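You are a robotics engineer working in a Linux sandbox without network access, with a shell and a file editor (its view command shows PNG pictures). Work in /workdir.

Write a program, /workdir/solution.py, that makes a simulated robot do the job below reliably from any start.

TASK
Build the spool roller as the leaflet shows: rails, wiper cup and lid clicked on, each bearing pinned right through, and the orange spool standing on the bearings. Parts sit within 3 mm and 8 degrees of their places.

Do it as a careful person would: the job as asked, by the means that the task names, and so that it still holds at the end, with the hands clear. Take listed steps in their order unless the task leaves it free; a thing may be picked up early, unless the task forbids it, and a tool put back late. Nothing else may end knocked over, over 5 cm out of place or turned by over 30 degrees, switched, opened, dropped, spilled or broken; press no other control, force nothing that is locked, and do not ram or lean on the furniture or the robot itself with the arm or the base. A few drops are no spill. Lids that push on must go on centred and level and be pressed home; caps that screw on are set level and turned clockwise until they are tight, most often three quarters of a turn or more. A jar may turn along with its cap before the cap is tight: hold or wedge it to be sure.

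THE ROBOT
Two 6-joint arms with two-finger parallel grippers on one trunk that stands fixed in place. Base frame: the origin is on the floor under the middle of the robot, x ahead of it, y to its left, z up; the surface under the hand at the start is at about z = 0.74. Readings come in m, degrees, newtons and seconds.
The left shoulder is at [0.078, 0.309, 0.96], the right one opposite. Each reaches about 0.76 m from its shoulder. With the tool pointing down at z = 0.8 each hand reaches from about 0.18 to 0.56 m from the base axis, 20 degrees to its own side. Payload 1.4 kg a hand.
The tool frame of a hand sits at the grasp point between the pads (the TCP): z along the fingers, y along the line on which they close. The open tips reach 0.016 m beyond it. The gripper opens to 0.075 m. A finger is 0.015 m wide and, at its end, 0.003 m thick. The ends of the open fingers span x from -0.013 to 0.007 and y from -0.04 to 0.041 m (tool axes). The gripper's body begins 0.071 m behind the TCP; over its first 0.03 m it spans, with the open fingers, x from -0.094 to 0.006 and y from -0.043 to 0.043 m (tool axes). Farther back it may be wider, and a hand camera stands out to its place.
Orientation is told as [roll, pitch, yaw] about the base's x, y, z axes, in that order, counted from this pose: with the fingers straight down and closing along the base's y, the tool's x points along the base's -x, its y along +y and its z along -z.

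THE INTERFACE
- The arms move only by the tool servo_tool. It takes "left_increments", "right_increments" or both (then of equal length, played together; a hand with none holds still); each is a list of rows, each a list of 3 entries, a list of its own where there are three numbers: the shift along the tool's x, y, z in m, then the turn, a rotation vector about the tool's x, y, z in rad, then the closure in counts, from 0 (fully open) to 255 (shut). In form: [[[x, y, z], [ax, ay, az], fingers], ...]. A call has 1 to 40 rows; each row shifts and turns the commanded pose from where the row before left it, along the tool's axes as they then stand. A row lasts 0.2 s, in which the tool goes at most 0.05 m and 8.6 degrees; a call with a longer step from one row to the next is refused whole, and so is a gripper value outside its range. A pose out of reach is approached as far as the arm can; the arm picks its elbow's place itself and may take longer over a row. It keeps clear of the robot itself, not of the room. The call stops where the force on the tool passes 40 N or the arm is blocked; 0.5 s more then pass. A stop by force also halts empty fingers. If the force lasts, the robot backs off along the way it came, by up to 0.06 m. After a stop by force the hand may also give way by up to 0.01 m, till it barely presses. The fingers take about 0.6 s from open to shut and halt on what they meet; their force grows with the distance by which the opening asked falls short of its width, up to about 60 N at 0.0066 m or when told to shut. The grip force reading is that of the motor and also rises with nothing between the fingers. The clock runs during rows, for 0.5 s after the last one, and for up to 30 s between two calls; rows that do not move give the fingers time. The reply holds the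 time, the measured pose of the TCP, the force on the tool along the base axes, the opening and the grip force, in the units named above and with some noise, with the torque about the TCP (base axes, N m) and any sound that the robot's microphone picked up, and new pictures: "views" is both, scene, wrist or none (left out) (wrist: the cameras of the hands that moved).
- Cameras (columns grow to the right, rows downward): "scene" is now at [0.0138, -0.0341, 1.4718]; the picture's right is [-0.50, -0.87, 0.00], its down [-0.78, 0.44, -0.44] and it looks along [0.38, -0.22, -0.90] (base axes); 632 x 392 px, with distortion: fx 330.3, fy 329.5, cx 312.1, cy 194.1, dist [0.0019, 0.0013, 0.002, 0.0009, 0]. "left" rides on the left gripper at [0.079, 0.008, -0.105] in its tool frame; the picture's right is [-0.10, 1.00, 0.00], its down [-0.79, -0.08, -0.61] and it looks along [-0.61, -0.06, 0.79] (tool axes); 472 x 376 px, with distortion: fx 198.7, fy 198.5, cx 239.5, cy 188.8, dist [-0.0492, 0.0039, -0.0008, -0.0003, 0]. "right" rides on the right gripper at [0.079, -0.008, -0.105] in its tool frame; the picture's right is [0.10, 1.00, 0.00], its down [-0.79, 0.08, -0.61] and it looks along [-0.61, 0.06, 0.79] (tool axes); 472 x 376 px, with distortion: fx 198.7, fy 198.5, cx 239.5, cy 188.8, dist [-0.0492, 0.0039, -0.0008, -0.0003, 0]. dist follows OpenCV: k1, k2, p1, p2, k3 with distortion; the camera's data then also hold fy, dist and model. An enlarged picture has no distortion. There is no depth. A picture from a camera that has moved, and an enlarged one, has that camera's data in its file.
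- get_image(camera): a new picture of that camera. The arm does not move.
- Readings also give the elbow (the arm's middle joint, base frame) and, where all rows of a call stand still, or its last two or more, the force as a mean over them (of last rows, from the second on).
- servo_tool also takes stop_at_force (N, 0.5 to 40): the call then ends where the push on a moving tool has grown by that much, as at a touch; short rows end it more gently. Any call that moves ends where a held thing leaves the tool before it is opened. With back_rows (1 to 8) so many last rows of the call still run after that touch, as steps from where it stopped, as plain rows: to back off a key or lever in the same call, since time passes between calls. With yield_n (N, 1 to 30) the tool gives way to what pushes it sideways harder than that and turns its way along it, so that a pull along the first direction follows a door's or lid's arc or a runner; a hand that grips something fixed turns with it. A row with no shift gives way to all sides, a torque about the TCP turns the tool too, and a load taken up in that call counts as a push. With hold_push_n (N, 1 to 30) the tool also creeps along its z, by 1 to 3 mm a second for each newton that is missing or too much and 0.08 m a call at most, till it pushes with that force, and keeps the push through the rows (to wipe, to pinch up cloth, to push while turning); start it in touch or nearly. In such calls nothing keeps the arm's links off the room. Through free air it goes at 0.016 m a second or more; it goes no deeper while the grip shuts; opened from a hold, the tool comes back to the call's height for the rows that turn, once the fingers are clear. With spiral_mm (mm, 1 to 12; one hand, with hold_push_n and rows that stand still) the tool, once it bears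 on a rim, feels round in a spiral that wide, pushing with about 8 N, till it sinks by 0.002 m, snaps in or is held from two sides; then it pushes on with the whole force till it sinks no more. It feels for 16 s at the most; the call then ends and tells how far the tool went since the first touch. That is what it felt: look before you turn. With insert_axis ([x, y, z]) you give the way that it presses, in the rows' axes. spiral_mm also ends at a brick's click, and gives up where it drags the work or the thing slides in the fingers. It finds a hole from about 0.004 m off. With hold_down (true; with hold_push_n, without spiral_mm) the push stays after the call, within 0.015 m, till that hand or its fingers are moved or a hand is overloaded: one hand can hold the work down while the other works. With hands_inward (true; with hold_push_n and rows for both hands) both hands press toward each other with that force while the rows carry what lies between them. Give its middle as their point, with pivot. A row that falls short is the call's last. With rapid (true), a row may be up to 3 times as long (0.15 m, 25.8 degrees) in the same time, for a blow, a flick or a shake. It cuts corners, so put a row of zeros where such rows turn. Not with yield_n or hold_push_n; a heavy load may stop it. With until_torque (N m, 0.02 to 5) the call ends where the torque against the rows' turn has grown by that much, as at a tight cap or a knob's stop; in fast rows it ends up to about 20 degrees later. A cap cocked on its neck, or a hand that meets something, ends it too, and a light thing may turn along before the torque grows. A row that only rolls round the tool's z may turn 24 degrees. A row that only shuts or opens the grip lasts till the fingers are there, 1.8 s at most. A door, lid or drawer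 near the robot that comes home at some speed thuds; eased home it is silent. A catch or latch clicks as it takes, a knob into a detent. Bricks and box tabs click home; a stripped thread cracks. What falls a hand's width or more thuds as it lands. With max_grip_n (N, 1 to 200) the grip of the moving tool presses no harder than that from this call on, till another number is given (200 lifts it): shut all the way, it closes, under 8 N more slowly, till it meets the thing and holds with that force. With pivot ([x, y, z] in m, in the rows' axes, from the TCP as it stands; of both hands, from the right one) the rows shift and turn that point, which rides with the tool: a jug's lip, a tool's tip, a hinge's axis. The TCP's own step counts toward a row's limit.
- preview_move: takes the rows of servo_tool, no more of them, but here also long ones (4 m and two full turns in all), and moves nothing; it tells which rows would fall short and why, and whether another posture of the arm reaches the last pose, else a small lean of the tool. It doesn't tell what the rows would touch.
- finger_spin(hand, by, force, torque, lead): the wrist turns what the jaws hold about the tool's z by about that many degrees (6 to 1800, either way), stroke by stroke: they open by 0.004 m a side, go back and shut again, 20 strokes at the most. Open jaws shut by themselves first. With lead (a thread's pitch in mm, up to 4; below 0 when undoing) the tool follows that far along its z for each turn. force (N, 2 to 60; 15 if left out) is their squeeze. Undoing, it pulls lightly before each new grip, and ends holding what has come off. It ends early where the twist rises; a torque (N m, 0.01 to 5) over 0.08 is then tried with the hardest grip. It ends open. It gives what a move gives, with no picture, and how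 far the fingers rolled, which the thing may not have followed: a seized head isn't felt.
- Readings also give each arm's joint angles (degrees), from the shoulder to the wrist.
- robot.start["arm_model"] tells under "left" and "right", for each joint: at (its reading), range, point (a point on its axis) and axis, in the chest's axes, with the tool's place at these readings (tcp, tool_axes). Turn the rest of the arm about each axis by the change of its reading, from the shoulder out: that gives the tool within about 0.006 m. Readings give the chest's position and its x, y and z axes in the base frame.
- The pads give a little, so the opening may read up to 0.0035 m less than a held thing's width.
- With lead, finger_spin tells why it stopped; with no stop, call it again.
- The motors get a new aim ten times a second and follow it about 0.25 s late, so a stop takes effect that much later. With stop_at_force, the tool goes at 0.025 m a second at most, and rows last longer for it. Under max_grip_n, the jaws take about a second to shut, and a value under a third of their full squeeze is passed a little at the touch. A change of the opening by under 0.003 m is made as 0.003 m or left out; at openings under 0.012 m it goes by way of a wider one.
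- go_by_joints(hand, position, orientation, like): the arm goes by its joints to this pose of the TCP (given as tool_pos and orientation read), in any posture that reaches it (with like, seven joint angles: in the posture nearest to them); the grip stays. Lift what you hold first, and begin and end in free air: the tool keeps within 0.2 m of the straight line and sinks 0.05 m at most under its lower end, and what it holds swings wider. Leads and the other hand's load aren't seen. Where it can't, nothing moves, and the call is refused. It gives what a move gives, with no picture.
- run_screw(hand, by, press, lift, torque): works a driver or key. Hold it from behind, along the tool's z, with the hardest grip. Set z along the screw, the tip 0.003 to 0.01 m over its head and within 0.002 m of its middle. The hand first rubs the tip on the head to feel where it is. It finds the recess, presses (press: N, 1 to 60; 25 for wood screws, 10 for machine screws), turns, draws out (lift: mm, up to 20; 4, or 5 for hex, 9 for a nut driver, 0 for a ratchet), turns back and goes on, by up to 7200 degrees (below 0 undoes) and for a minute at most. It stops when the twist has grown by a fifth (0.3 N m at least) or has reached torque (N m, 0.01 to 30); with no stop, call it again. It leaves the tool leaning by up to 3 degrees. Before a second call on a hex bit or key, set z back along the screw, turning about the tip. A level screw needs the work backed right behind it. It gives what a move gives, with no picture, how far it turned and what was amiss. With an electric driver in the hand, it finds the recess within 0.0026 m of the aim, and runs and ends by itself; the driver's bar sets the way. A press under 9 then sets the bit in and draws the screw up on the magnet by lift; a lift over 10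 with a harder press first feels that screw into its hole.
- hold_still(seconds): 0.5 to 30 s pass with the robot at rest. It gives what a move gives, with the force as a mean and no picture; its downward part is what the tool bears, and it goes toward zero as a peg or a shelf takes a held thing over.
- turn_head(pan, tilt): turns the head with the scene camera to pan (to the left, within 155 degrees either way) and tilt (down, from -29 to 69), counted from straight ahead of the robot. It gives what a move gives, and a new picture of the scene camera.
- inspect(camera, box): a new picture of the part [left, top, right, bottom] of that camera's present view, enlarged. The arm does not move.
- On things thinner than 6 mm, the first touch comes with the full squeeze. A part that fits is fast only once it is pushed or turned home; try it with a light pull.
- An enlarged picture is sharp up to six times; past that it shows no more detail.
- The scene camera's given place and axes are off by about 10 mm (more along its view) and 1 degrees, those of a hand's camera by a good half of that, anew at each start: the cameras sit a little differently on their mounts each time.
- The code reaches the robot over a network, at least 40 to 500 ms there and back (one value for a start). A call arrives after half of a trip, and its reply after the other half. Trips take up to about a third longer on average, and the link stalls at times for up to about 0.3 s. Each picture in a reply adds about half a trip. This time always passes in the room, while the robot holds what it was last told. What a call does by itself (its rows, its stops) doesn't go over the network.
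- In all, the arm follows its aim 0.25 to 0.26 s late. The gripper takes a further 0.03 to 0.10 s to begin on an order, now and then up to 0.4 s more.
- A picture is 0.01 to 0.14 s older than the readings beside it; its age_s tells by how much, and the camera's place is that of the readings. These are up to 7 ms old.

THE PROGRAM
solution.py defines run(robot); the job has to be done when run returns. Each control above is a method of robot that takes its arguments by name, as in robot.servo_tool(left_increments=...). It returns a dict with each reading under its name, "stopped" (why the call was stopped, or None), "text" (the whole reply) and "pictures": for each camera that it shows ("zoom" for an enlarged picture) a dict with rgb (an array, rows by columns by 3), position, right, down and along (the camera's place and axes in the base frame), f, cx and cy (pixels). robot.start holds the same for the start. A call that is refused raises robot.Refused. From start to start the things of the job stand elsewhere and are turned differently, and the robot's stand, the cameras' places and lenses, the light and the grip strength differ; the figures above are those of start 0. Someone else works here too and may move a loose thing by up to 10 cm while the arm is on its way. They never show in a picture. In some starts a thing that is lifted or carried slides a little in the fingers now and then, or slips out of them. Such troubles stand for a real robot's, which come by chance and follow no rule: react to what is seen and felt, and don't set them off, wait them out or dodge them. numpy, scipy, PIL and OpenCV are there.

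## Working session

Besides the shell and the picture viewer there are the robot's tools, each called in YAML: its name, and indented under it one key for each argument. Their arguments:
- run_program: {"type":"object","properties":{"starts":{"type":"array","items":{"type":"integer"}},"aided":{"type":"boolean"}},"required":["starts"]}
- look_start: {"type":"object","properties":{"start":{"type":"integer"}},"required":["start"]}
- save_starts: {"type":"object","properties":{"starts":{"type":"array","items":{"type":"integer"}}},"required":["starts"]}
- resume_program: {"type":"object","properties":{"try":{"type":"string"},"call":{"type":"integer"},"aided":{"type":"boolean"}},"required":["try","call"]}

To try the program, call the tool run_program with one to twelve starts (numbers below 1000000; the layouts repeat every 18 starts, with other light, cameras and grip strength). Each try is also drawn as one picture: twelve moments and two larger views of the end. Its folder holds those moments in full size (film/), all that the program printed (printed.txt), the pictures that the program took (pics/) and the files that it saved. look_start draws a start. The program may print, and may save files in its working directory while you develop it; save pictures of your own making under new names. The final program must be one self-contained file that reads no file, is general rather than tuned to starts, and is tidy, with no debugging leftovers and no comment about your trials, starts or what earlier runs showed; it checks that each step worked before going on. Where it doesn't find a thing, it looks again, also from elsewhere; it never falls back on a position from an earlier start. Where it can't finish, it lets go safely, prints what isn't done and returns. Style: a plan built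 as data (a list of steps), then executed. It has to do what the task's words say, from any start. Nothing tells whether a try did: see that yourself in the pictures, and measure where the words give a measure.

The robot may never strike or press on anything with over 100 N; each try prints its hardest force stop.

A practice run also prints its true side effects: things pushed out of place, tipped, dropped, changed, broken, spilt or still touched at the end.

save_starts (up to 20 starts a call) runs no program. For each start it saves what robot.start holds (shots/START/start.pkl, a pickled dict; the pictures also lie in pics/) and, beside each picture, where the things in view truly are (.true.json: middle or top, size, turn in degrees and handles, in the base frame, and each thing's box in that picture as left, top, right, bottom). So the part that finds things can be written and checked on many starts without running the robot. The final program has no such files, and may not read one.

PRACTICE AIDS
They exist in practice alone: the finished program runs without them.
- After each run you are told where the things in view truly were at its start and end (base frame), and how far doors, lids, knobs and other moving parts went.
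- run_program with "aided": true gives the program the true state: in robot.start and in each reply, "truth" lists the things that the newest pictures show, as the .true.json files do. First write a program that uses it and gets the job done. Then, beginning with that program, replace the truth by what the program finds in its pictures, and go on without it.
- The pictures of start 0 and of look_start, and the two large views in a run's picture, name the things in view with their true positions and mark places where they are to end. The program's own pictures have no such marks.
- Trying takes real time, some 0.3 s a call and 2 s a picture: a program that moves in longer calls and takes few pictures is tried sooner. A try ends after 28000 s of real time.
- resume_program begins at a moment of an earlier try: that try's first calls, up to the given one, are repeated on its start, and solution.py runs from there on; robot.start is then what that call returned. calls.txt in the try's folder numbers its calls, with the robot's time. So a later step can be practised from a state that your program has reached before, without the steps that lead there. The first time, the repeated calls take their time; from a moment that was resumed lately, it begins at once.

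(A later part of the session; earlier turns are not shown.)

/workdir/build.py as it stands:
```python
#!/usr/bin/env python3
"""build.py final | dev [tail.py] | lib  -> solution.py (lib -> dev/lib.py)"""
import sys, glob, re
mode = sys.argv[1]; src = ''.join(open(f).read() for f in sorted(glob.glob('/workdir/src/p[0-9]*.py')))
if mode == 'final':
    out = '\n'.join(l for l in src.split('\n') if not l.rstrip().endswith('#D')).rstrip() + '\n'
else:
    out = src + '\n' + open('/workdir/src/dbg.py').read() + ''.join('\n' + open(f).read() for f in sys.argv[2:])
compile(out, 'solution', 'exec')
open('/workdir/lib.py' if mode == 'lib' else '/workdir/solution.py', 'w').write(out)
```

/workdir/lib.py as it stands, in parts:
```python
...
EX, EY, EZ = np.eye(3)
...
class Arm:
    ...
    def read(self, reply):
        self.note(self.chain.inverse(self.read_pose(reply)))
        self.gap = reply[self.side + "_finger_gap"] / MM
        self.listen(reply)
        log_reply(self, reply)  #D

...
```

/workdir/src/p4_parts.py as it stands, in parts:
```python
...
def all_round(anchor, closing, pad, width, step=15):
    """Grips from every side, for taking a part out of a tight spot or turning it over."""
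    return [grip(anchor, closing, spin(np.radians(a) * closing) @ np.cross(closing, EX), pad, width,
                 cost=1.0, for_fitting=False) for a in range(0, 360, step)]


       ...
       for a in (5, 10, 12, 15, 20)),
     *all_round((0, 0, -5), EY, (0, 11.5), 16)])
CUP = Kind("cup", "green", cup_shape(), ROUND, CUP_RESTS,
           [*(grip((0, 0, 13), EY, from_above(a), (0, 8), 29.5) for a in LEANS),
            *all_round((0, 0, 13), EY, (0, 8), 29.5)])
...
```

```bash
cd /workdir && cat src/p1_geom.py src/p2_vision.py
```

```text
"""Builds the spool roller of the leaflet.

The head camera finds the parts, the ruled mat calibrates the arms, and edge models of the parts
are fitted to the hand cameras' pictures before every grip and every fit. PLAN lists the steps.
Lengths are in metres, except where shapes and offsets are written down, which is in millimetres.
"""
from contextlib import suppress
from dataclasses import dataclass, replace
from functools import cached_property, lru_cache
from itertools import product

import cv2
import numpy as np
from scipy import ndimage
from scipy.sparse.csgraph import dijkstra
from scipy.spatial import ConvexHull, KDTree
from scipy.spatial.transform import Rotation

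MM = 0.001
TABLE = 0.74
EX, EY, EZ = np.eye(3)


class Trouble(Exception):
    """An attempt that did not work out."""


# ---------------------------------------------------------------- poses

def unit(v):
    v = np.asarray(v, float)
    return v / np.maximum(np.linalg.norm(v, axis=-1, keepdims=True), 1e-12)


def pose(R=np.eye(3), p=(0, 0, 0)):
    R, p = np.asarray(R, float), np.asarray(p, float)
    T = np.zeros(np.broadcast_shapes(R.shape[:-2], p.shape[:-1]) + (4, 4))
    T[..., :3, :3], T[..., :3, 3], T[..., 3, 3] = R, p, 1
    return T


def spin(vector):
    """Rotation matrices of rotation vectors."""
    vector = np.asarray(vector, float)
    return Rotation.from_rotvec(vector.reshape(-1, 3)).as_matrix().reshape(vector.shape + (3,))


def turn(axis, degrees):
    return pose(spin(np.radians(degrees)[..., None] * np.asarray(axis)))


def shift(x=0, y=0, z=0):
    return pose(p=np.array([x, y, z]) * MM)


def moved(T, offset):
    return pose(p=offset) @ T


def twist(x):
    """The pose of six numbers: a shift and a rotation vector."""
    return pose(spin(x[..., 3:]), x[..., :3])


def untwist(T):
    turns = Rotation.from_matrix(T[..., :3, :3].reshape(-1, 3, 3)).as_rotvec()
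    return np.concatenate([T[..., :3, 3], turns.reshape(T.shape[:-2] + (3,))], -1)


def inv(T):
    return np.linalg.inv(T)


def apply(T, points):
    return np.asarray(points) @ np.swapaxes(T[..., :3, :3], -1, -2) + T[..., None, :3, 3].reshape(
        T.shape[:-2] + (1,) * (np.ndim(points) > 1) + (3,))


def angle(a, b):
    return np.degrees(np.arccos(np.clip((unit(a) * unit(b)).sum(-1), -1, 1)))


def is_near(A, B, millimetres, degrees):
    return np.abs(untwist(inv(A) @ B) / spread(millimetres, degrees)).max() < 1


def spread(millimetres, degrees):
    """Standard deviations of a pose, along and about three axes."""
    return np.r_[np.ones(3) * millimetres * MM, np.radians(np.ones(3) * degrees)]


# ---------------------------------------------------------------- shapes

def circle(centre, axis, radius, count):
    u = unit(np.cross(axis, EX if abs(axis[0]) < 0.7 else EY))
    t = np.linspace(0, 2 * np.pi, count, endpoint=False)[:, None]
    return np.asarray(centre) + radius * (np.cos(t) * u + np.sin(t) * np.cross(axis, u))


class Shape:
    """Edges to look for in pictures, and convex solids that hide things and can be bumped into."""

    def __init__(self):
        self.points, self.tangents, self.skin = np.zeros((3, 0, 3))
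        self.tubes, self.solids, self.hulls = [], [], []

    def path(self, corners, closed=False):
        corners = np.array(corners, float)
        for a, b in list(zip(corners, np.roll(corners, -1, 0)))[:None if closed else -1]:
            count = max(1, round(np.linalg.norm(b - a) / 0.7))
            t = (np.arange(count)[:, None] + 0.5) / count
            self.points = np.vstack([self.points, (a + t * (b - a)) * MM])
            self.tangents = np.vstack([self.tangents, np.tile(unit(b - a), (count, 1))])
        return self

    def ring(self, centre, axis, radius):
        points = circle(centre, axis, radius, round(9 * radius))
        self.points = np.vstack([self.points, points * MM])
        self.tangents = np.vstack([self.tangents, unit(np.cross(axis, points - centre))])
        return self

    def solid(self, corners, spacing=6):
        corners = np.array(corners, float) * MM
        hull = ConvexHull(corners)
        self.solids.append(hull.equations[np.unique(hull.equations.round(6), axis=0, return_index=True)[1]])
        self.hulls.append(corners[hull.vertices])
        skin = [corners[hull.vertices]]
        for face in corners[hull.simplices]:
            n = int(np.ptp(face, axis=0).max() / (0.7 * spacing * MM)) + 1
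            skin.append(np.array([(i, j, n - i - j) for i in range(n + 1) for j in range(n + 1 - i)]) @ face / n)
        skin = np.vstack(skin)
        sparse = np.unique(np.round(skin / (spacing * MM)), axis=0, return_index=True)[1]
        self.skin = np.vstack([self.skin, skin[np.union1d(sparse, np.arange(len(hull.vertices)))]])
        return self

    def box(self, xs, ys, zs, spacing=6):
        return self.solid(list(product(xs, ys, zs)), spacing)

    def prism(self, outline, offset):
        a = np.array(outline, float)
        self.path(a, True).path(a + offset, True)
        for corner in a:
            self.path([corner, corner + offset])
        return self.solid([*a, *(a + offset)])

    def lathe(self, profile, rings=(), origin=(0, 0, 0)):
        """A convex body turned about z from (height, radius) pairs; rings tells which of them show."""
        centres = [np.add(origin, h * EZ) for h, _ in profile]
        radii = [r for _, r in profile]
        for k in range(len(profile) - 1):
            self.tubes.append((centres[k] * MM, centres[k + 1] * MM, radii[k] * MM, radii[k + 1] * MM))
        for k in rings:
            self.ring(centres[k], EZ, radii[k])
        return self.solid(np.vstack([circle(c, EZ, r, 24) for c, r in zip(centres, radii)]))

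    def edges(self, eye):
        """Points and tangents of all edges, with the outlines of round bodies as seen from the eye."""
        points, tangents = [self.points], [self.tangents]
        for a, b, r0, r1 in self.tubes:
            out = (eye - a) * (1, 1, 0)
            facing = (r0 + (r1 - r0) * (eye - a)[2] / (b - a)[2]) / max(np.linalg.norm(out), 1e-9)
            count = max(1, round(abs(b - a)[2] / (0.7 * MM)))
            t = (np.arange(count)[:, None] + 0.5) / count
            for side in (-1, 1) if abs(facing) < 1 else ():
                n = facing * unit(out) + side * np.sqrt(1 - facing ** 2) * np.cross(EZ, unit(out))
                line = b - a + (r1 - r0) * n
                points.append(a + r0 * n + t * line)
                tangents.append(np.tile(unit(line), (count, 1)))
        return np.vstack(points), np.vstack(tangents)

    def hides(self, points, eye, grow):
        hidden = np.zeros(len(points), bool)
        for planes in self.solids:
            height = points @ planes[:, :3].T + planes[:, 3] - grow
            rate = (eye - points) @ planes[:, :3].T
            t = -height / np.where(np.abs(rate) < 1e-12, 1e-12, rate)
            hidden |= (np.where(rate < 0, t, 0).max(1, initial=0) < np.where(rate >= 0, t, 1).min(1, initial=1))
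        return hidden

    def distance(self, points):
        """The least distance of the points from the solids, if under 30 mm; below zero inside."""
        least = 30 * MM
        for planes, hull in zip(self.solids, self.hulls):
            near = points[((points > hull.min(0) - least) & (points < hull.max(0) + least)).all(1)] \
                if least > 0 else points[((points > hull.min(0)) & (points < hull.max(0))).all(1)]
            if len(near):
                least = min(least, (near @ planes[:, :3].T + planes[:, 3]).max(1).min())
        return least


def base_shape():
    s = Shape().prism([(91, 27, 0), (82, 36, 0), (-82, 36, 0), (-91, 27, 0),
                       (-91, -27, 0), (-82, -36, 0), (82, -36, 0), (91, -27, 0)], (0, 0, 11.7))
    for x, y in product((8, 38), (-20.5, 20.5)):
        s.lathe([(0, 4), (7, 4), (9, 2.75)], (0, 2), (x, y, 11.7))
    square = np.array([(1, 1, 0), (-1, 1, 0), (-1, -1, 0), (1, -1, 0)])
    foot, top = 5 * square + (-71, 0, 11.7), 3.5 * square + (-71, 0, 20.7)
    return s.prism(foot, (0, 0, 7)).path(top, True).solid([*(foot + (0, 0, 7)), *top])


def rail_shape():
    s = Shape()

    def outline(y):
        return [(-62, y, 0), (-62, y, 22), (-51, y, 35.5), (51, y, 35.5), (62, y, 22), (62, y, 0)]

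    for side in (-1, 1):
        outer, inner = side * 10.25, side * 5.15
        s.path(outline(outer), True).path(outline(inner)[1:5]).solid(outline(outer) + outline(inner))
        for end in (-1, 1):
            s.path([(end * 51, inner, 35.5), (end * 51, outer, 35.5)])
            s.ring((end * 42, outer, 27), EY, 5).ring((end * 42, inner, 27), EY, 5)
        s.path([(side * 62, -10.25, 0), (side * 62, 10.25, 0)])
        s.path([(side * 62, -10.25, 22), (side * 62, 10.25, 22)])
        s.path([(side * 57.6, -5.15, 22), (side * 57.6, 5.15, 22)])
        s.box((side * 57.6, side * 62), (-10.25, 10.25), (0, 22))
    return s.box((-26.3, 26.3), (-10.25, 10.25), (0, 21)).box((-62, 62), (-10.25, 10.25), (0, 11.3))


def bearing_shape():
    s = Shape().lathe([(-4.5, 15), (4.5, 15)], (0, 1))
    for z, radius in product((-4.5, 4.5), (5.1, 7.5, 12.7)):
        s.ring((0, 0, z), EZ, radius)
    return s


def pin_shape():
    return Shape().lathe([(-12, 7), (-11, 8), (0, 8)], (0, 2)).lathe([(0, 4.8), (20.5, 4.8), (23, 3.2)], (1, 2))


def cup_shape():
    s = Shape().lathe([(0, 14.75), (21.5, 14.75)], (0, 1)).lathe([(21.5, 12.05), (27, 12.05), (28, 11.25)], (0, 1, 2))
    return s.ring((0, 0, 28), EZ, 10)


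def socket_shape():
    """The underside of the cup."""
    square = [(x * 5.15, y * 5.15, 0) for x, y in ((1, 1), (-1, 1), (-1, -1), (1, -1))]
    return Shape().path(square, True)


def plug_shape():
    return Shape().lathe([(-12.5, 9.2), (12.5, 9.2)], (0, 1))


def lid_shape():
    return Shape().lathe([(0, 14.75), (20, 14.75)], (0, 1)).lathe([(20, 3), (24, 3)], (1,)).ring((0, 0, 0), EZ, 12.3)


def spool_shape():
    s = Shape().lathe([(-19, 52.5), (19, 52.5)], (0, 1))
    for side in (-1, 1):
        s.lathe([(side * 19, 70), (side * 22, 70)], (0, 1))
        s.ring((0, 0, side * 22), EZ, 62).ring((0, 0, side * 22), EZ, 28.5)
    return s


def leaflet_shape():
    return Shape().prism([(0, -210, 0), (0, 210, 0), (148.5, 210, 257), (148.5, -210, 257)], (3, 0, 0))


def on_both_fingers(gap, *corners):
    return [[(x, side * (y + gap / 2), z) for x, y, z in corners] for side in (-1, 1)]


def finger_outline(gap):
    """The edges of the fingers that the hand's camera sees, in the tool's frame."""
    s = Shape()
    for line in (((6, -0.1, 15.2), (-7.3, -0.1, 15.2), (-44.9, 1.8, -28)), ((6, 3, 14.5), (6, 6.1, -3)),
                 ((6, 7.85, -12), (6, 15.4, -30)), ((6, 0.9, 15.5), (6, 2, 15.5))):
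        for corners in on_both_fingers(gap, *line):
            s.path(corners)
    return s


@lru_cache(None)
def hand_shape(gap, whole=False):
    """The fingers at an opening in mm and the gripper's plate, in the tool's frame; the whole hand
    has its motors and its camera too."""
    s = Shape().box((-94, 8), (-44, 44), (-100, -68), 14)
    knee = ((6.5, 0, -10), (6.5, 7.5, -10), (-29.5, 0, -10), (-29.5, 4, -10))
    for corners in on_both_fingers(gap, (6.3, 0, 15.5), (6.3, 3, 15.5), (-7.3, 0, 15.5), (-7.3, 2.5, 15.5), *knee):
        s.solid(corners, 2.5)
    for corners in on_both_fingers(gap, *knee, (9, 0, -65), (9, 30, -65), (-78, 0, -65), (-78, 12, -65)):
        s.solid(corners, 7)
    for corners in on_both_fingers(gap, *product((-94, 8), (0, 29), (-78, -65))):
        s.solid(corners, 12)
    if whole:
        s.box((-91, -10), (-30, 30), (-260, -100), 22).box((-140, -40), (-40, 40), (-240, -170), 30)
        s.box((-10, 80), (-14, 14), (-134, -120), 18).box((75, 110), (-22, 22), (-140, -103), 14)
    return s


# ---------------------------------------------------------------- pictures

def camera_pose(picture):
    u, _, v = np.linalg.svd(np.array([picture["right"], picture["down"], picture["along"]]).T)
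    return pose(u @ v, picture["position"])


def picture_box(picture, direction, zoom):
    """The box of a camera's view that is centred on a direction in the camera's frame."""
    size = np.array(picture["rgb"].shape[1::-1], float)
    slope = direction[:2] / max(direction[2], 1e-3)
    slope = slope * (1 + picture["dist"][0] * min(slope @ slope, 2))
    half = size / zoom / 2
    middle = np.clip((picture["cx"], picture["cy"]) + picture["f"] * slope, half, size - half)
    return [*(middle - half).tolist(), *(middle + half).tolist()]


def sample(image, pixels):
    flat = pixels.reshape(-1, 2).astype(np.float32)
    rows = np.pad(flat, ((0, 1000 - len(flat) % 1000), (0, 0))).reshape(-1, 1000, 2)
    values = cv2.remap(image, rows[..., 0], rows[..., 1], cv2.INTER_LINEAR, borderMode=cv2.BORDER_REPLICATE)
    return values.reshape((-1,) + image.shape[2:])[:len(flat)].reshape(pixels.shape[:-1] + image.shape[2:])


def blur(image, sigma):
    return cv2.GaussianBlur(image.astype(np.float32), (0, 0), sigma)


TINTS = {"mat": (-0.29, -0.12), "grey": (0, -0.03), "wood": (0.26, -0.32), "yellow": (0.11, -0.68),
         "orange": (0.56, -0.66), "blue": (-0.6, 0.16), "green": (-0.28, -0.52)}


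class View:
    """A picture without distortion, and the pose T of its camera. Tints are the logarithms of red and blue
    over green; the camera's colour cast is taken from the mat unless it is given."""

    def __init__(self, picture, cast=None):
        self.rgb, self.f, self.centre = picture["rgb"], picture["f"], np.array([picture["cx"], picture["cy"]])
        self.size = np.array(self.rgb.shape[1::-1])
        self.T = camera_pose(picture)
        self.soft = blur(self.rgb, 0.7)
        self.logs = np.log(blur(self.rgb, 1.2) + 6)
        tints = self.logs[..., ::2] - self.logs[..., 1:2]
        self.cast = self.colour_cast(tints) if cast is None else cast
        self.tints = tints - self.cast
        red, blue = np.moveaxis(self.tints, 2, 0)
        self.mat = (red < -0.11) & (blue < 0.02) & (blue > red - 0.1)
        self.tensors = {}

    def colour_cast(self, tints):
        pixels = np.argwhere(np.linalg.norm(tints - TINTS["mat"], axis=2) < 0.27)
        before_robot = (np.abs(self.ground(pixels[:, ::-1])[:, :2] - (0.45, 0)) < (0.25, 0.4)).all(1)
        greens = tints[tuple(pixels[before_robot].T)]
        return np.median(greens, 0) - TINTS["mat"] if len(greens) > 1000 else np.zeros(2)

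    @cached_property
    def masks(self):
        """The pixels of each colour."""
        nearest = np.argmin([np.linalg.norm(self.tints - tint, axis=2) for tint in TINTS.values()], 0)
        masks = {name: nearest == k for k, name in enumerate(TINTS)}
        shade = self.logs[..., 1] - np.median(self.logs[..., 1][self.mat if self.mat.any() else ...])
        return dict(masks, pale=masks["grey"] & (shade > -0.05), dark=~self.mat & (shade < -0.25) | (shade < -0.9))

    @property
    def eye(self):
        return self.T[:3, 3]

    def pixels(self, points):
        local = (points - self.eye) @ self.T[:3, :3]
        return self.centre + self.f * local[..., :2] / np.maximum(local[..., 2:], 1e-3)

    def rays(self, pixels):
        slopes = (np.asarray(pixels, float) - self.centre) / self.f
        return np.concatenate([slopes, np.ones(slopes.shape[:-1] + (1,))], -1) @ self.T[:3, :3].T

    def ground(self, pixels, height=0.0):
        rays = self.rays(pixels)
        return self.eye + rays * (TABLE + height - self.eye[2]) / np.minimum(rays[..., 2:], -1e-3)

    def shows(self, points, border=4):
        pixels = self.pixels(points)
        return ((pixels > border) & (pixels < self.size - 1 - border)).all(-1)

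    def tensor(self, sigma):
        """Products of the relative colour gradients, with the mat's own lines left out."""
        if sigma not in self.tensors:
            image = blur(self.rgb, sigma)
            gy, gx = np.gradient(image, axis=(0, 1)) / (image.mean(2, keepdims=True) + 30) * 2.5 * sigma
            products = np.dstack([(gx * gx).sum(2), (gx * gy).sum(2), (gy * gy).sum(2)])
            products[ndimage.binary_erosion(self.mat, iterations=int(sigma) + 2, border_value=1)] = 0
            self.tensors[sigma] = products.astype(np.float32)
        return self.tensors[sigma]


# ---------------------------------------------------------------- the ruled mat

CELL = 0.02


def line_points(view, sigma):
    """Pixels on the middle of the mat's lines, with their normals."""
    grey = np.log(view.rgb.astype(np.float32).mean(2) + 8)
    gx, gy, xx, yy, xy = (ndimage.gaussian_filter(grey, sigma, order=order)
                          for order in ((0, 1), (1, 0), (0, 2), (2, 0), (1, 1)))
    bend = (xx + yy) / 2 - np.hypot((xx - yy) / 2, xy)
    heading = 0.5 * np.arctan2(2 * xy, xx - yy) + np.pi / 2
    normal = np.dstack([np.cos(heading), np.sin(heading)])
    step = normal * (-(gx * normal[..., 0] + gy * normal[..., 1]) / np.minimum(bend, -1e-9))[..., None]
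    on_mat = ndimage.binary_erosion(ndimage.binary_closing(view.mat, iterations=2), iterations=2)
    found = on_mat & (bend * sigma ** 2 < -0.012) & (np.abs(step) < 0.55).all(2)
    return np.argwhere(found)[:, ::-1] + step[found], normal[found]


def straight_pieces(view, pixels, normals, sigma):
    """Groups line points into straight pieces: the axis each point's line crosses (or -1), and the pieces."""
    local = np.c_[(pixels - view.centre) / view.f, np.ones(len(pixels))]
    planes = unit(np.cross(local, np.c_[-normals[:, 1], normals[:, 0], 0 * normals[:, 0]])) @ view.T[:3, :3].T
    usable = (np.abs(planes[:, :2]).min(1) < 0.25) & (unit(view.rays(pixels))[:, 2] < -0.3)
    crosses, pieces = np.full(len(pixels), -1), []
    for axis in (0, 1):
        chosen = np.nonzero(usable & (np.abs(planes[:, :2]).argmax(1) == axis))[0]
        where = tuple(np.round(pixels[chosen]).astype(int).clip(0, view.size - 1).T[::-1])
        mask = np.zeros(view.rgb.shape[:2], np.uint8)
        mask[where] = 1
        labels = cv2.connectedComponents(cv2.dilate(mask, np.ones((2, 2))))[1][where]
        for label in np.nonzero(np.bincount(labels) >= 7)[0]:
            members = chosen[labels == label]
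            middle = local[members].mean(0)
            _, sizes, directions = np.linalg.svd(local[members] - middle, full_matrices=False)
            if sizes[1] * view.f / np.sqrt(len(members)) < 0.5 * sigma:
                pieces.append((*unit(np.cross(middle, directions[0])), 1 - axis, 0.5 / (sizes[0] * view.f) + 0.003))
                crosses[members] = axis
    return crosses, np.array(pieces).reshape(-1, 5)


def locate_on_mat(view, origin, doubt):
    """The camera's pose from the mat's lines, or None. Two lines cross at the origin; the pose is
    the one within half a cell of view.T, whose height may be off by the doubt."""
    height = view.eye[2] - TABLE
    sigma = float(np.clip(0.35 * MM * view.f / (1.4 * height), 1, 2))
    pixels, normals = line_points(view, sigma)
    crosses, pieces = straight_pieces(view, pixels, normals, sigma)
    if min(np.sum(pieces[:, 3] == axis) for axis in (0, 1)) < 8:
        return None
    R, runs, noise = view.T[:3, :3], np.eye(3)[pieces[:, 3].astype(int)], pieces[:, 4]
    for scale in (0.2, 0.1, 0.05, 0.03, 0.02, 0.01, 0.005, 0.005):
        planes = pieces[:, :3] @ R.T
        errors, J = (planes * runs).sum(1), np.cross(planes, runs)
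        weights = 1 / noise ** 2 / (1 + (errors / (scale + noise)) ** 2) ** 2
        R = spin(-np.linalg.solve(J.T * weights @ J + 400 * np.eye(3), J.T * weights @ errors)) @ R
    used = crosses >= 0
    local = view.rays(pixels[used]) @ view.T[:3, :3]
    across, rays = np.eye(3)[crosses[used]], local @ R.T
    heights = height + np.linspace(-1, 1, 161) * min(0.2 * height, 3 * doubt)
    waves = np.exp(2j * np.pi * heights[:, None] * (rays * across).sum(1) / -rays[:, 2] / CELL) * unit(rays)[:, 2] ** 4
    waves = waves @ across[:, :2]
    best = np.abs(waves).sum(1).argmax()
    eye = np.r_[origin - np.angle(waves[best]) * CELL / 2 / np.pi, TABLE + heights[best]]
    eye[:2] += CELL * np.round((view.eye[:2] - eye[:2]) / CELL)
    for scale in sigma * np.array([3, 2, 1.5, 1, 0.7, 0.5, 0.4, 0.4, 0.4]):
        rays = local @ R.T
        depth = (TABLE - eye[2]) / rays[:, 2]
        line = ((eye + rays * depth[:, None] - np.r_[origin, 0]) * across).sum(1) / CELL
        slope = across - np.outer((rays * across).sum(1) / rays[:, 2], EZ)
        gain = view.f / depth / np.linalg.norm((slope @ R)[:, :2], axis=1)
        errors = (line - np.round(line)) * CELL * gain
        J = np.c_[slope, np.cross(rays * depth[:, None], slope)] * gain[:, None]
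        weights = (gain * CELL > 5 * sigma) / (1 + (errors / scale) ** 2) ** 2
        normal = J.T * weights @ J + np.eye(6)
        step = -np.linalg.solve(normal, J.T * weights @ errors)
        eye, R = eye + step[:3], spin(step[3:]) @ R
    good = np.abs(errors) < 0.6 * sigma
    log("   mat", len(pieces), "inl %.2f" % good.mean(), "sd", np.sqrt(np.diag(inv(normal))[:3]) / MM, "d", (eye - view.eye) / MM)  #D
    if good.mean() < 0.7 or np.sqrt(np.diag(inv(normal))[:3]).max() > 1.2 * MM + 0.002 * height:
        return None
    return pose(R, eye)


# ---------------------------------------------------------------- fitting shapes to edges

def visible_edges(view, bodies, others, spacing=3):
    """Points and tangents on the edges of bodies (shape and pose each) that the view shows."""
    found = []
    for k, (shape, T) in enumerate(bodies):
        eye = apply(inv(T), view.eye)
        stride = max(1, round(spacing * np.linalg.norm(eye) / view.f / (0.7 * MM)))
        points, tangents = (a[::stride] for a in shape.edges(eye))
        seen = view.shows(apply(T, points))
        seen[seen] = ~shape.hides(points[seen], eye, -0.15 * MM)
        points = apply(T, points)
        for other, place in [*bodies[:k], *bodies[k + 1:]]:
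            seen[seen] = ~other.hides(apply(inv(place), points[seen]), apply(inv(place), view.eye), -0.15 * MM)
        for other, place in others:
            seen[seen] = ~other.hides(apply(inv(place), points[seen]), apply(inv(place), view.eye), 0.4 * MM)
        found.append(np.c_[points, tangents @ T[:3, :3].T][seen])
    return np.hsplit(np.vstack(found), 2)


def edge_pixels(view, points, tangents):
    pixels = view.pixels(points)
    along = unit(view.pixels(points + 1e-4 * tangents) - pixels)
    return pixels, along[..., ::-1] * (-1, 1)


def nearest_edges(view, pixels, normals, radius):
    """For each pixel, the way along its normal to the likeliest edge, and how clear that edge is."""
    offsets = np.arange(-radius - 1.5, radius + 1.6, 0.5)
    along = normals[:, ::-1] * (1, -1)
    profile = sum(sample(view.soft, (pixels + k * along)[:, None] + offsets[:, None] * normals[:, None])
                  for k in (-1.5, 0, 1.5)) / 3
    rise = np.linalg.norm(profile[:, 4:] - profile[:, :-4], axis=2)
    peak = (rise[:, 1:-1] >= rise[:, :-2]) & (rise[:, 1:-1] > rise[:, 2:])
    contrast = peak * rise[:, 1:-1] / (profile[:, 3:-3].mean(2) + 30)
    offsets = offsets[3:-3]
    best = (np.minimum(contrast, 0.35) * np.exp(-0.5 * (offsets / (0.6 * radius)) ** 2)).argmax(1)
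    rows = np.arange(len(pixels))
    a, b, c = (rise[rows, best + k] for k in range(3))
    return (offsets[best] + 0.25 * (a - c) / np.minimum(a - 2 * b + c, -1e-6),
            np.clip((contrast[rows, best] - 0.04) / 0.12, 0, 1))


def edge_support(view, points, tangents, sigma):
    """How well the picture's edges run along the given ones, from 0 to 1 (for many poses at once)."""
    pixels, normals = edge_pixels(view, points, tangents)
    xx, xy, yy = np.moveaxis(sample(view.tensor(sigma), pixels), -1, 0)
    nx, ny = np.moveaxis(normals, -1, 0)
    across = np.maximum(xx * nx * nx + 2 * xy * nx * ny + yy * ny * ny, 0)
    strength = np.maximum(np.sqrt(across) - 1.5 * np.sqrt(np.maximum(xx + yy - across, 0)), 0)
    return (strength / (strength + 0.08) * view.shows(points, 0)).mean(-1)


@dataclass
class Fit:
    change: np.ndarray      # carries the poses that were assumed to the poses that are seen
    match: float            # the share of the edge points that lie on an edge
    count: int              # the number of edge points in view
    surprise: float         # the squared size of the change, in standard deviations


def refine(view, bodies, others, frame, doubt, x, radii):
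    """Pulls the bodies onto the picture's edges, starting from the twist x in the frame."""
    back, match, points = inv(frame), 0.0, []
    for radius in radii:
        change = frame @ twist(x) @ back
        points, tangents = visible_edges(view, [(s, change @ T) for s, T in bodies], others)
        if len(points) < 10:
            break
        pixels, normals = edge_pixels(view, points, tangents)
        offsets, clarity = nearest_edges(view, pixels, normals, radius)
        goal, local = (pixels * normals).sum(1) + offsets, apply(back @ inv(change), points)
        for scale in radius / np.array([2, 3, 4]):
            errors = (view.pixels(apply(frame @ twist(x + 1e-5 * np.eye(7, 6, -1)), local)) * normals).sum(2) - goal
            errors, J = errors[0], (errors[1:] - errors[0]).T / 1e-5
            weights = 0.4 * clarity / (1 + (errors / scale) ** 2) ** 2 / max(scale, 1) ** 2
            x = x - np.linalg.solve(J.T * weights @ J + np.diag(doubt ** -2), J.T * weights @ errors + x / doubt ** 2)
        match = float(np.mean((clarity > 0.15) * np.exp(-0.5 * (errors / 0.8) ** 2)))
    return Fit(frame @ twist(x) @ back, match, len(points), float(np.sum((x / doubt) ** 2)))


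def fit(view, bodies, others, frame, doubt, seeds=4):
    """Fits bodies that move as one, and may be off by the standard deviations in doubt along and about
    the frame's axes. Many poses are scored first, and the best are refined."""
    points, tangents = visible_edges(view, bodies, others)
    if len(points) < 10:
        return Fit(np.eye(4), 0.0, len(points), 0.0)
    some = slice(None, None, 1 + len(points) // 120)
    points, tangents = apply(inv(frame), points[some]), tangents[some] @ frame[:3, :3]
    random = np.random.default_rng(0)
    guesses, width = np.zeros((1, 6)), 1.3
    unmoved = view.pixels(apply(frame, points))
    for _ in range(3):
        x = np.vstack([guesses, guesses[random.integers(len(guesses), size=900)]
                       + width * doubt * random.normal(size=(900, 6))])
        places = frame @ twist(x)
        placed = apply(places, points)
        pixels = view.pixels(placed)
        sigma = int(np.clip(np.median(np.abs(pixels - unmoved)) * width / 6, 1, 4))
        score = edge_support(view, placed, tangents @ np.swapaxes(places[:, :3, :3], 1, 2), sigma)
        score -= 0.003 * ((x / doubt) ** 2).sum(1)
        kept = []
        for k in np.argsort(-score)[:200]:
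            if len(kept) < 2 * seeds and all(np.abs(pixels[k] - pixels[j]).mean() > 1.2 * sigma for j in kept):
                kept.append(k)
        guesses, width = x[kept], width / 2.8
    fits = [refine(view, bodies, others, frame, doubt, x, (4, 3)) for x in [np.zeros(6), *guesses[:seeds]]]
    best = max(fits, key=lambda f: f.match - 0.003 * f.surprise)
    best = refine(view, bodies, others, frame, doubt, untwist(inv(frame) @ best.change @ frame), (3, 2, 2))
    show_fit(view, bodies, others, frame, best, doubt)  #D
    return best
```

```bash
cd /workdir && cat dev/t_top.py dev/t_plan.py; cat src/dbg.py; nproc
```

```text
import sys; sys.path.insert(0,'/workdir/dev')
from t_plan import *
import lib
for L in map(int,sys.argv[1:]):
    arms,parts,fixed,base,bounds=world(L)
    seatof={k:[s for s in PLAN if s.kind is k][0] for k in KINDS[1:]}
    for kind,k in ((PIN,2),(BEARING,2),(CUP,1),(CUP,2),(LID,1),(PLUG,1)):
        p=[q for q in parts if q.kind is kind][0]; old=p.pose
        others=[q.body for q in parts if q is not p and q.kind in (CUP,LID,PLUG,SPOOL)]+fixed
        spots=free_spots(arms,p,bounds,others); t=time.time(); desc=''
        p.pose=moved(turn(EZ,63)@kind.resting(kind.rests[k]),spots[1])
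        for it in range(5):
            c=plan_carry(arms,p,seatof[kind],base,others,free_spots(arms,p,bounds,others)[:3],[0,kind.rights,-kind.rights])
            if c is None: desc+='FAIL'; break
            T1=best_pick(c.arm,kind,p.pose,c.grip,others,kind.rolls)[1]
            if c.stop is None: desc+='%s%.0f seat'%(c.arm.side[0],c.cost); break
            T2=best_pick(c.arm,kind,c.stop,c.grip,others)[1]
            desc+='%s%.0f(%.0f,%.0f)%s>'%(c.arm.side[0],c.cost,angle(T1[:3,2],-EZ),angle(T2[:3,2],-EZ),'T'*int(c.topples))
            mid=apply(c.stop,kind.centre)*(1,1,0)+TABLE*EZ
            p.pose=min(stopping_places(kind,[mid]),key=lambda P:np.abs(P-c.stop).sum())
        print(L,kind.name,k,np.round(spots[1][:2],2),desc,'%.0fs'%(time.time()-t),flush=True)
        p.pose=old
import sys; sys.path.insert(0,'/workdir/dev')
from data import *
class R: pass
def world(L,leaf_dx=.14):
    r=R(); r.start=pickle.load(open('/workdir/shots/%d/start.pkl'%L,'rb')); arms=[Arm(r,h) for h in SIDES]
    parts=[]; fixed=[]
    for t in truth(L):
        c=np.array(t['centre']); n=t['name']; on=pose(p=(c[0],c[1],TABLE))
        def put(kind,k,yaw):
            rest=kind.rests[k]; G=on@turn(EZ,yaw); parts.append(Part(kind,G@kind.resting(rest)))
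            if rest.holder: fixed.append((rest.holder,G))
        if 'roller base' in n: base=on
        if 'rail' in n: put(RAIL,int(t['tilt']>45),t['yaw']+90 if t['tilt']<45 else -18)
        if 'bearing' in n: put(BEARING,0,0)
        if 'pin' in n: put(PIN,0,0)
        if 'wiper cup' in n: put(CUP,0,0)
        if 'wiper lid' in n: put(LID,0,0)
        if 'plug' in n: put(PLUG,0,0)
        if 'spool' in n: put(SPOOL,0,5)
    if L<12:
        found,leaf=pickle.load(open('/workdir/dev/found_%d.pkl'%L,'rb')); K={k.name:k for k in KINDS}
        parts=[Part(K[n],T) for n,T,h in found if n!='base']; fixed=[(K[n].rests[0].holder,H) for n,T,h in found for H in h]
    fixed+=[(leaflet_shape(),base@shift(leaf_dx*1000,60,0)),(BASE.shape,base)]
    return arms,parts,fixed,base,np.array(BASES[L])+[(-.19,-.305),(.16,.305)]
if __name__=='__main__':
  for L in map(int,sys.argv[1:]):
    arms,parts,fixed,base,bounds=world(L); out=[]; t0=time.time()
    if len(parts)!=14: print(L,'parts',len(parts))
    for seat in PLAN:
        desc=''
        for it in range(4):
            cands=[p for p in parts if p.kind is seat.kind]; t=time.time()
            if not cands: break
            others=lambda p:[q.body for q in parts if q is not p]+fixed
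            cs=[c for p in cands if (c:=plan_carry(arms,p,seat,base,others(p)))]
            if not cs or min(c.cost for c in cs)>7: cs=[c for p in cands if (c:=plan_carry(arms,p,seat,base,others(p),free_spots(arms,p,bounds,others(p))))]
            if not cs: desc+='FAIL'; parts.remove(cands[0]); break
            c=min(cs,key=lambda c:c.cost); T1=best_pick(c.arm,seat.kind,c.part.pose,c.grip,others(c.part),seat.kind.rolls)[1]
            T2=best_fitting(c.arm,seat,base,c.grip,others(c.part))[1] if c.stop is None else best_pick(c.arm,seat.kind,c.stop,c.grip,others(c.part))[1]
            desc+='%s%.0f(%.0f,%.0f)'%(c.arm.side[0].upper(),c.cost,angle(T1[:3,2],-EZ),angle(T2[:3,2],-EZ))+''.join('e%.0f'%e for T in (T1,T2) if (e:=np.degrees(c.arm.joints_for(T)[2]-c.arm.chain.bend))<33)+('[%.0fs]'%(time.time()-t) if time.time()-t>8 else '')
            if c.stop is None: parts.remove(c.part); break
            c.part.pose=c.stop; desc+='>'
        fixed.append((seat.kind.shape,base@seat.pose)); out.append(seat.kind.name[:2]+':'+desc)
    print(L,'%.0fs'%(time.time()-t0),' '.join(out),flush=True)
import pickle, os, time
np.set_printoptions(precision=2, suppress=True, linewidth=200)
DBG = dict(out=None, n=0, views=[], moves=[], calls=0, tag='', t=0, fits=0, truth=None, strains=[])
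def log(*a):
    if DBG['out'] is None: DBG['out'] = open('log.txt', 'w')
    print(*a, file=DBG['out'], flush=True)
def log_reply(arm, reply):
    DBG['t'] = reply['time_s']; DBG['last'] = {k: v for k, v in reply.items() if k != 'pictures'}
    DBG['moves'].append((arm.side, arm.aim.copy(), arm.q.copy(), reply[arm.side + '_ft_force'], arm.gap, DBG['tag']))
    extra = [l for l in reply['text'].split('\n') if l and not l.startswith(('left_', 'right_', 'left joints', 'right joints', 'chest', 'head', 'time_s', 'truth', 'stops so far'))]
    if extra or reply['stopped']: log('   !!', reply['time_s'], reply['stopped'], extra)
def keep_view(view, arm, reply):
    DBG['n'] += 1; view.n = DBG['n']; DBG['fits'] = 0
    if reply.get('truth'): DBG['truth'] = reply['truth']
    os.makedirs('v', exist_ok=True)
    side = getattr(arm, 'side', 'head')
    pickle.dump(dict(picture=reply['pictures']['zoom'], T=view.T.copy(), side=side, tag=DBG['tag'], tool=getattr(arm, 'pose', None), gap=getattr(arm, 'gap', None), truth=reply.get('truth')), open('v/%03d.pkl' % view.n, 'wb'))
    log('  view', view.n, side, DBG['tag'], 't', DBG['t'], 'call', DBG['calls'])
def overlay(view, bodies, others, im=None, colour=(0, 0, 255)):
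    im = view.rgb[..., ::-1].copy() if im is None else im
    for a in view.pixels(visible_edges(view, bodies, others, 5)[0]): cv2.circle(im, tuple(np.round(a * 16).astype(int)), 8, colour, -1, cv2.LINE_AA, 4)
    return im
SHAPES = {}
def shape_id(s):
    if id(s) not in SHAPES:
        SHAPES[id(s)] = (len(SHAPES), s); pickle.dump(s.__dict__, open('v/shape%d.pkl' % SHAPES[id(s)][0], 'wb'))
    return SHAPES[id(s)][0]
def show_fit(view, bodies, others, frame, best, doubt):
    log('   fit match %.2f n %d surprise %.1f' % (best.match, best.count, best.surprise), untwist(inv(frame) @ best.change @ frame) / spread(1, 1))
    if not hasattr(view, 'n'): return
    view.drawn = overlay(view, [(s, best.change @ T) for s, T in bodies], others, getattr(view, 'drawn', None), [(0, 0, 255), (255, 0, 255), (0, 255, 255)][DBG['fits'] % 3])
    pickle.dump(dict(T=view.T, bodies=[(shape_id(s), T) for s, T in bodies], others=[(shape_id(s), T) for s, T in others], frame=frame, doubt=doubt, change=best.change, match=best.match), open('v/%03d_fit%d.pkl' % (view.n, DBG['fits']), 'wb'))
    DBG['fits'] += 1
    cv2.imwrite('v/%03d.png' % view.n, view.drawn)
def save_view(view): cv2.imwrite('v/%03d.png' % view.n, getattr(view, 'drawn', view.rgb[..., ::-1]))
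class Counted:
    def __init__(s, robot): s.robot = robot; s.start = robot.start; s.Refused = robot.Refused
    def __getattr__(s, name):
        if name in ('robot',) or name.startswith('__'): raise AttributeError(name)
        f = getattr(s.robot, name)
        def call(**kw):
            DBG['calls'] += 1
            return f(**kw)
        return call
    def __getstate__(s): return {}
def checkpoint(job, name):
    DBG['tag'] = name; log('==', name, 't', DBG['t'], 'call', DBG['calls'])
def keep_head(view):
    DBG['n'] += 1; os.makedirs('v', exist_ok=True); cv2.imwrite('v/%03d_head.png' % DBG['n'], view.rgb[..., ::-1]); log('  head view', DBG['n'])
2
```

```bash
cd /workdir && python3 - <<'E'
import re
p='src/p4_parts.py'; s=open(p).read()
s=s.replace("""     *all_round((0, 0, -5), EY, (0, 11.5), 16)])
CUP""","""     *all_round((0, 0, -5), EY, (0, 11.5), 16), *all_round((0, 0, 9), EY, (0, 11.5), 9.6, 30)],
    rights=40)
CUP""")
open(p,'w').write(s)
E
python3 build.py lib && cd dev && timeout 500 python3 t_top.py 4 9 2>&1 | tail -20
```

```text
4 pin 2 [ 0.38 -0.09] r10(15,44)T>l1 seat 1s
4 bearing 2 [ 0.38 -0.09] r12(35,48)T>l2 seat 1s
4 cup 1 [ 0.38 -0.09] l11(30,45)T>l0 seat 2s
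4 cup 2 [ 0.38 -0.09] r19(30,40)T>l10(30,45)T>l0 seat 4s
4 lid 1 [0.38 0.07] l10(30,45)T>l0 seat 1s
4 plug 1 [ 0.38 -0.09] r11(45,30)T>l0 seat 2s
9 pin 2 [ 0.28 -0.03] r9(15,44)T>l1 seat 1s
9 bearing 2 [ 0.3  -0.03] l11(45,38)T>l0 seat 2s
9 cup 1 [ 0.28 -0.03] l10(45,25)T>l0 seat 1s
9 cup 2 [ 0.28 -0.03] r19(30,40)T>l9(45,25)T>l0 seat 6s
9 lid 1 [0.28 0.03] l10(45,25)T>l0 seat 2s
9 plug 1 [ 0.3  -0.03] l10(45,25)T>l0 seat 2s
```

```bash
cd /workdir/dev && (timeout 560 python3 t_plan.py 0 1 2 3 4 5 6 7 8 > /tmp/pa.txt 2>&1 & timeout 560 python3 t_plan.py 9 10 11 12 13 14 15 16 17 > /tmp/pb.txt 2>&1; wait); cat /tmp/pa.txt /tmp/pb.txt | sed -E 's/\([0-9]+,[0-9]+\)//g'; cd ..; python3 build.py final && python3 dev/lint.py | grep -v "unused local"; python3 build.py dev
```

```text
0 7s ra:R0 ra:R1 be:R1 be:R1 be:R2 be:R2 pi:L3 pi:L1 pi:L4>R1 pi:L4>R1 cu:R0 pl:R0 li:R0 sp:R1
1 8s ra:R1 ra:R3 be:R2 be:L1 be:L3 be:L2 pi:L2 pi:L1 pi:L4>R1 pi:L4>R1 cu:R0 pl:R0 li:R0 sp:R1
2 7s ra:R2 ra:R2 be:R3 be:L2 be:R4 be:L4 pi:L3 pi:L2 pi:L5>R1 pi:L5>R1 cu:R0 pl:L4e32 li:R0 sp:R1
3 6s ra:R2 ra:R1 be:R3 be:L2 be:R5e33 be:L4 pi:L3 pi:L2 pi:L5>R1 pi:L5>R1 cu:R0 pl:R0 li:R0 sp:R1
4 7s ra:R4 ra:R4 be:L2 be:L1 be:L2 be:L2 pi:L2 pi:L1 pi:L16>R12 pi:L5>R1 cu:L0 pl:L0 li:L0 sp:R3
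5 52s ra:R0 ra:R7[12s]>R0 be:L0 be:L0 be:L1 be:L0 pi:L1 pi:L1 pi:L4>R1 pi:L4>R1 cu:L4[17s]>L0 pl:L0 li:R4[13s]>R0 sp:R0
6 7s ra:R0 ra:R0 be:R1 be:R1 be:R2 be:R3 pi:L3 pi:L1 pi:L4>R1 pi:L4>R1 cu:R0 pl:R2 li:R0 sp:R1
7 8s ra:L2 ra:R3 be:L2 be:L1 be:L2 be:L2 pi:L2 pi:L1 pi:L16>R12 pi:L5>R1 cu:L0 pl:L0 li:L0 sp:R3
8 10s ra:R1 ra:L2 be:L1 be:L0 be:L1 be:L1 pi:L1 pi:L1 pi:L4>R1 pi:L4>R1 cu:R0 pl:L0 li:R0 sp:R1
9 7s ra:L1 ra:R2 be:L0 be:L0 be:L1 be:L0 pi:L1 pi:L1 pi:L4>R1 pi:L4>R1 cu:L0 pl:L0 li:R0 sp:R1
10 8s ra:R4 ra:R19>R9>R5 be:R3 be:L2 be:R5 be:L4 pi:L3 pi:L2 pi:L5>R1 pi:L5>R1 cu:R1 pl:R0 li:R0 sp:R1
11 22s ra:R0 ra:L2 be:R1 be:L0 be:R1 be:L1 pi:L1 pi:L1 pi:L4>R1 pi:L4>R1 cu:R0 pl:L0 li:R4[12s]>R0 sp:R0
12 6s ra:R1 ra:R1 be:L1 be:L1 be:L2 be:L1 pi:L2 pi:L1 pi:L4>R1 pi:L4>R1 cu:R0 pl:L0 li:R0 sp:R1
13 7s ra:L2 ra:R3e30 be:L2 be:L1 be:L2 be:L2 pi:L2 pi:L1 pi:L15>R12 pi:L5>R1 cu:L0 pl:L0 li:R1 sp:R3
14 6s ra:L1 ra:R1 be:L0 be:L0 be:L1 be:L0 pi:L1 pi:L1 pi:L4>R1 pi:L4>R1 cu:L0 pl:L0 li:R0 sp:R1
15 6s ra:L1 ra:R1 be:L1 be:L1 be:L2 be:L1 pi:L2 pi:L1 pi:L5>R1 pi:L4>R1 cu:L0 pl:R0 li:R0 sp:R1
16 6s ra:L0 ra:R1 be:L0 be:L0 be:L1 be:L0 pi:L1 pi:L1 pi:L4>R1 pi:L4>R1 cu:L0 pl:L0 li:R0 sp:R1
17 6s ra:R1 ra:R2 be:L1 be:L1 be:L2 be:L1 pi:L2 pi:L1 pi:L4>R1 pi:L4>R1 cu:L0 pl:R3 li:R0 sp:R1
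unused globals []
unknown attrs {'append': 487}
unused attrs []
long lines []
```

```bash
cd /workdir && rm -rf src_035 && cp -r src src_035 && df -h . | tail -1
```

```text
/dev/vda        252G  5.8G   76G   8% /
```

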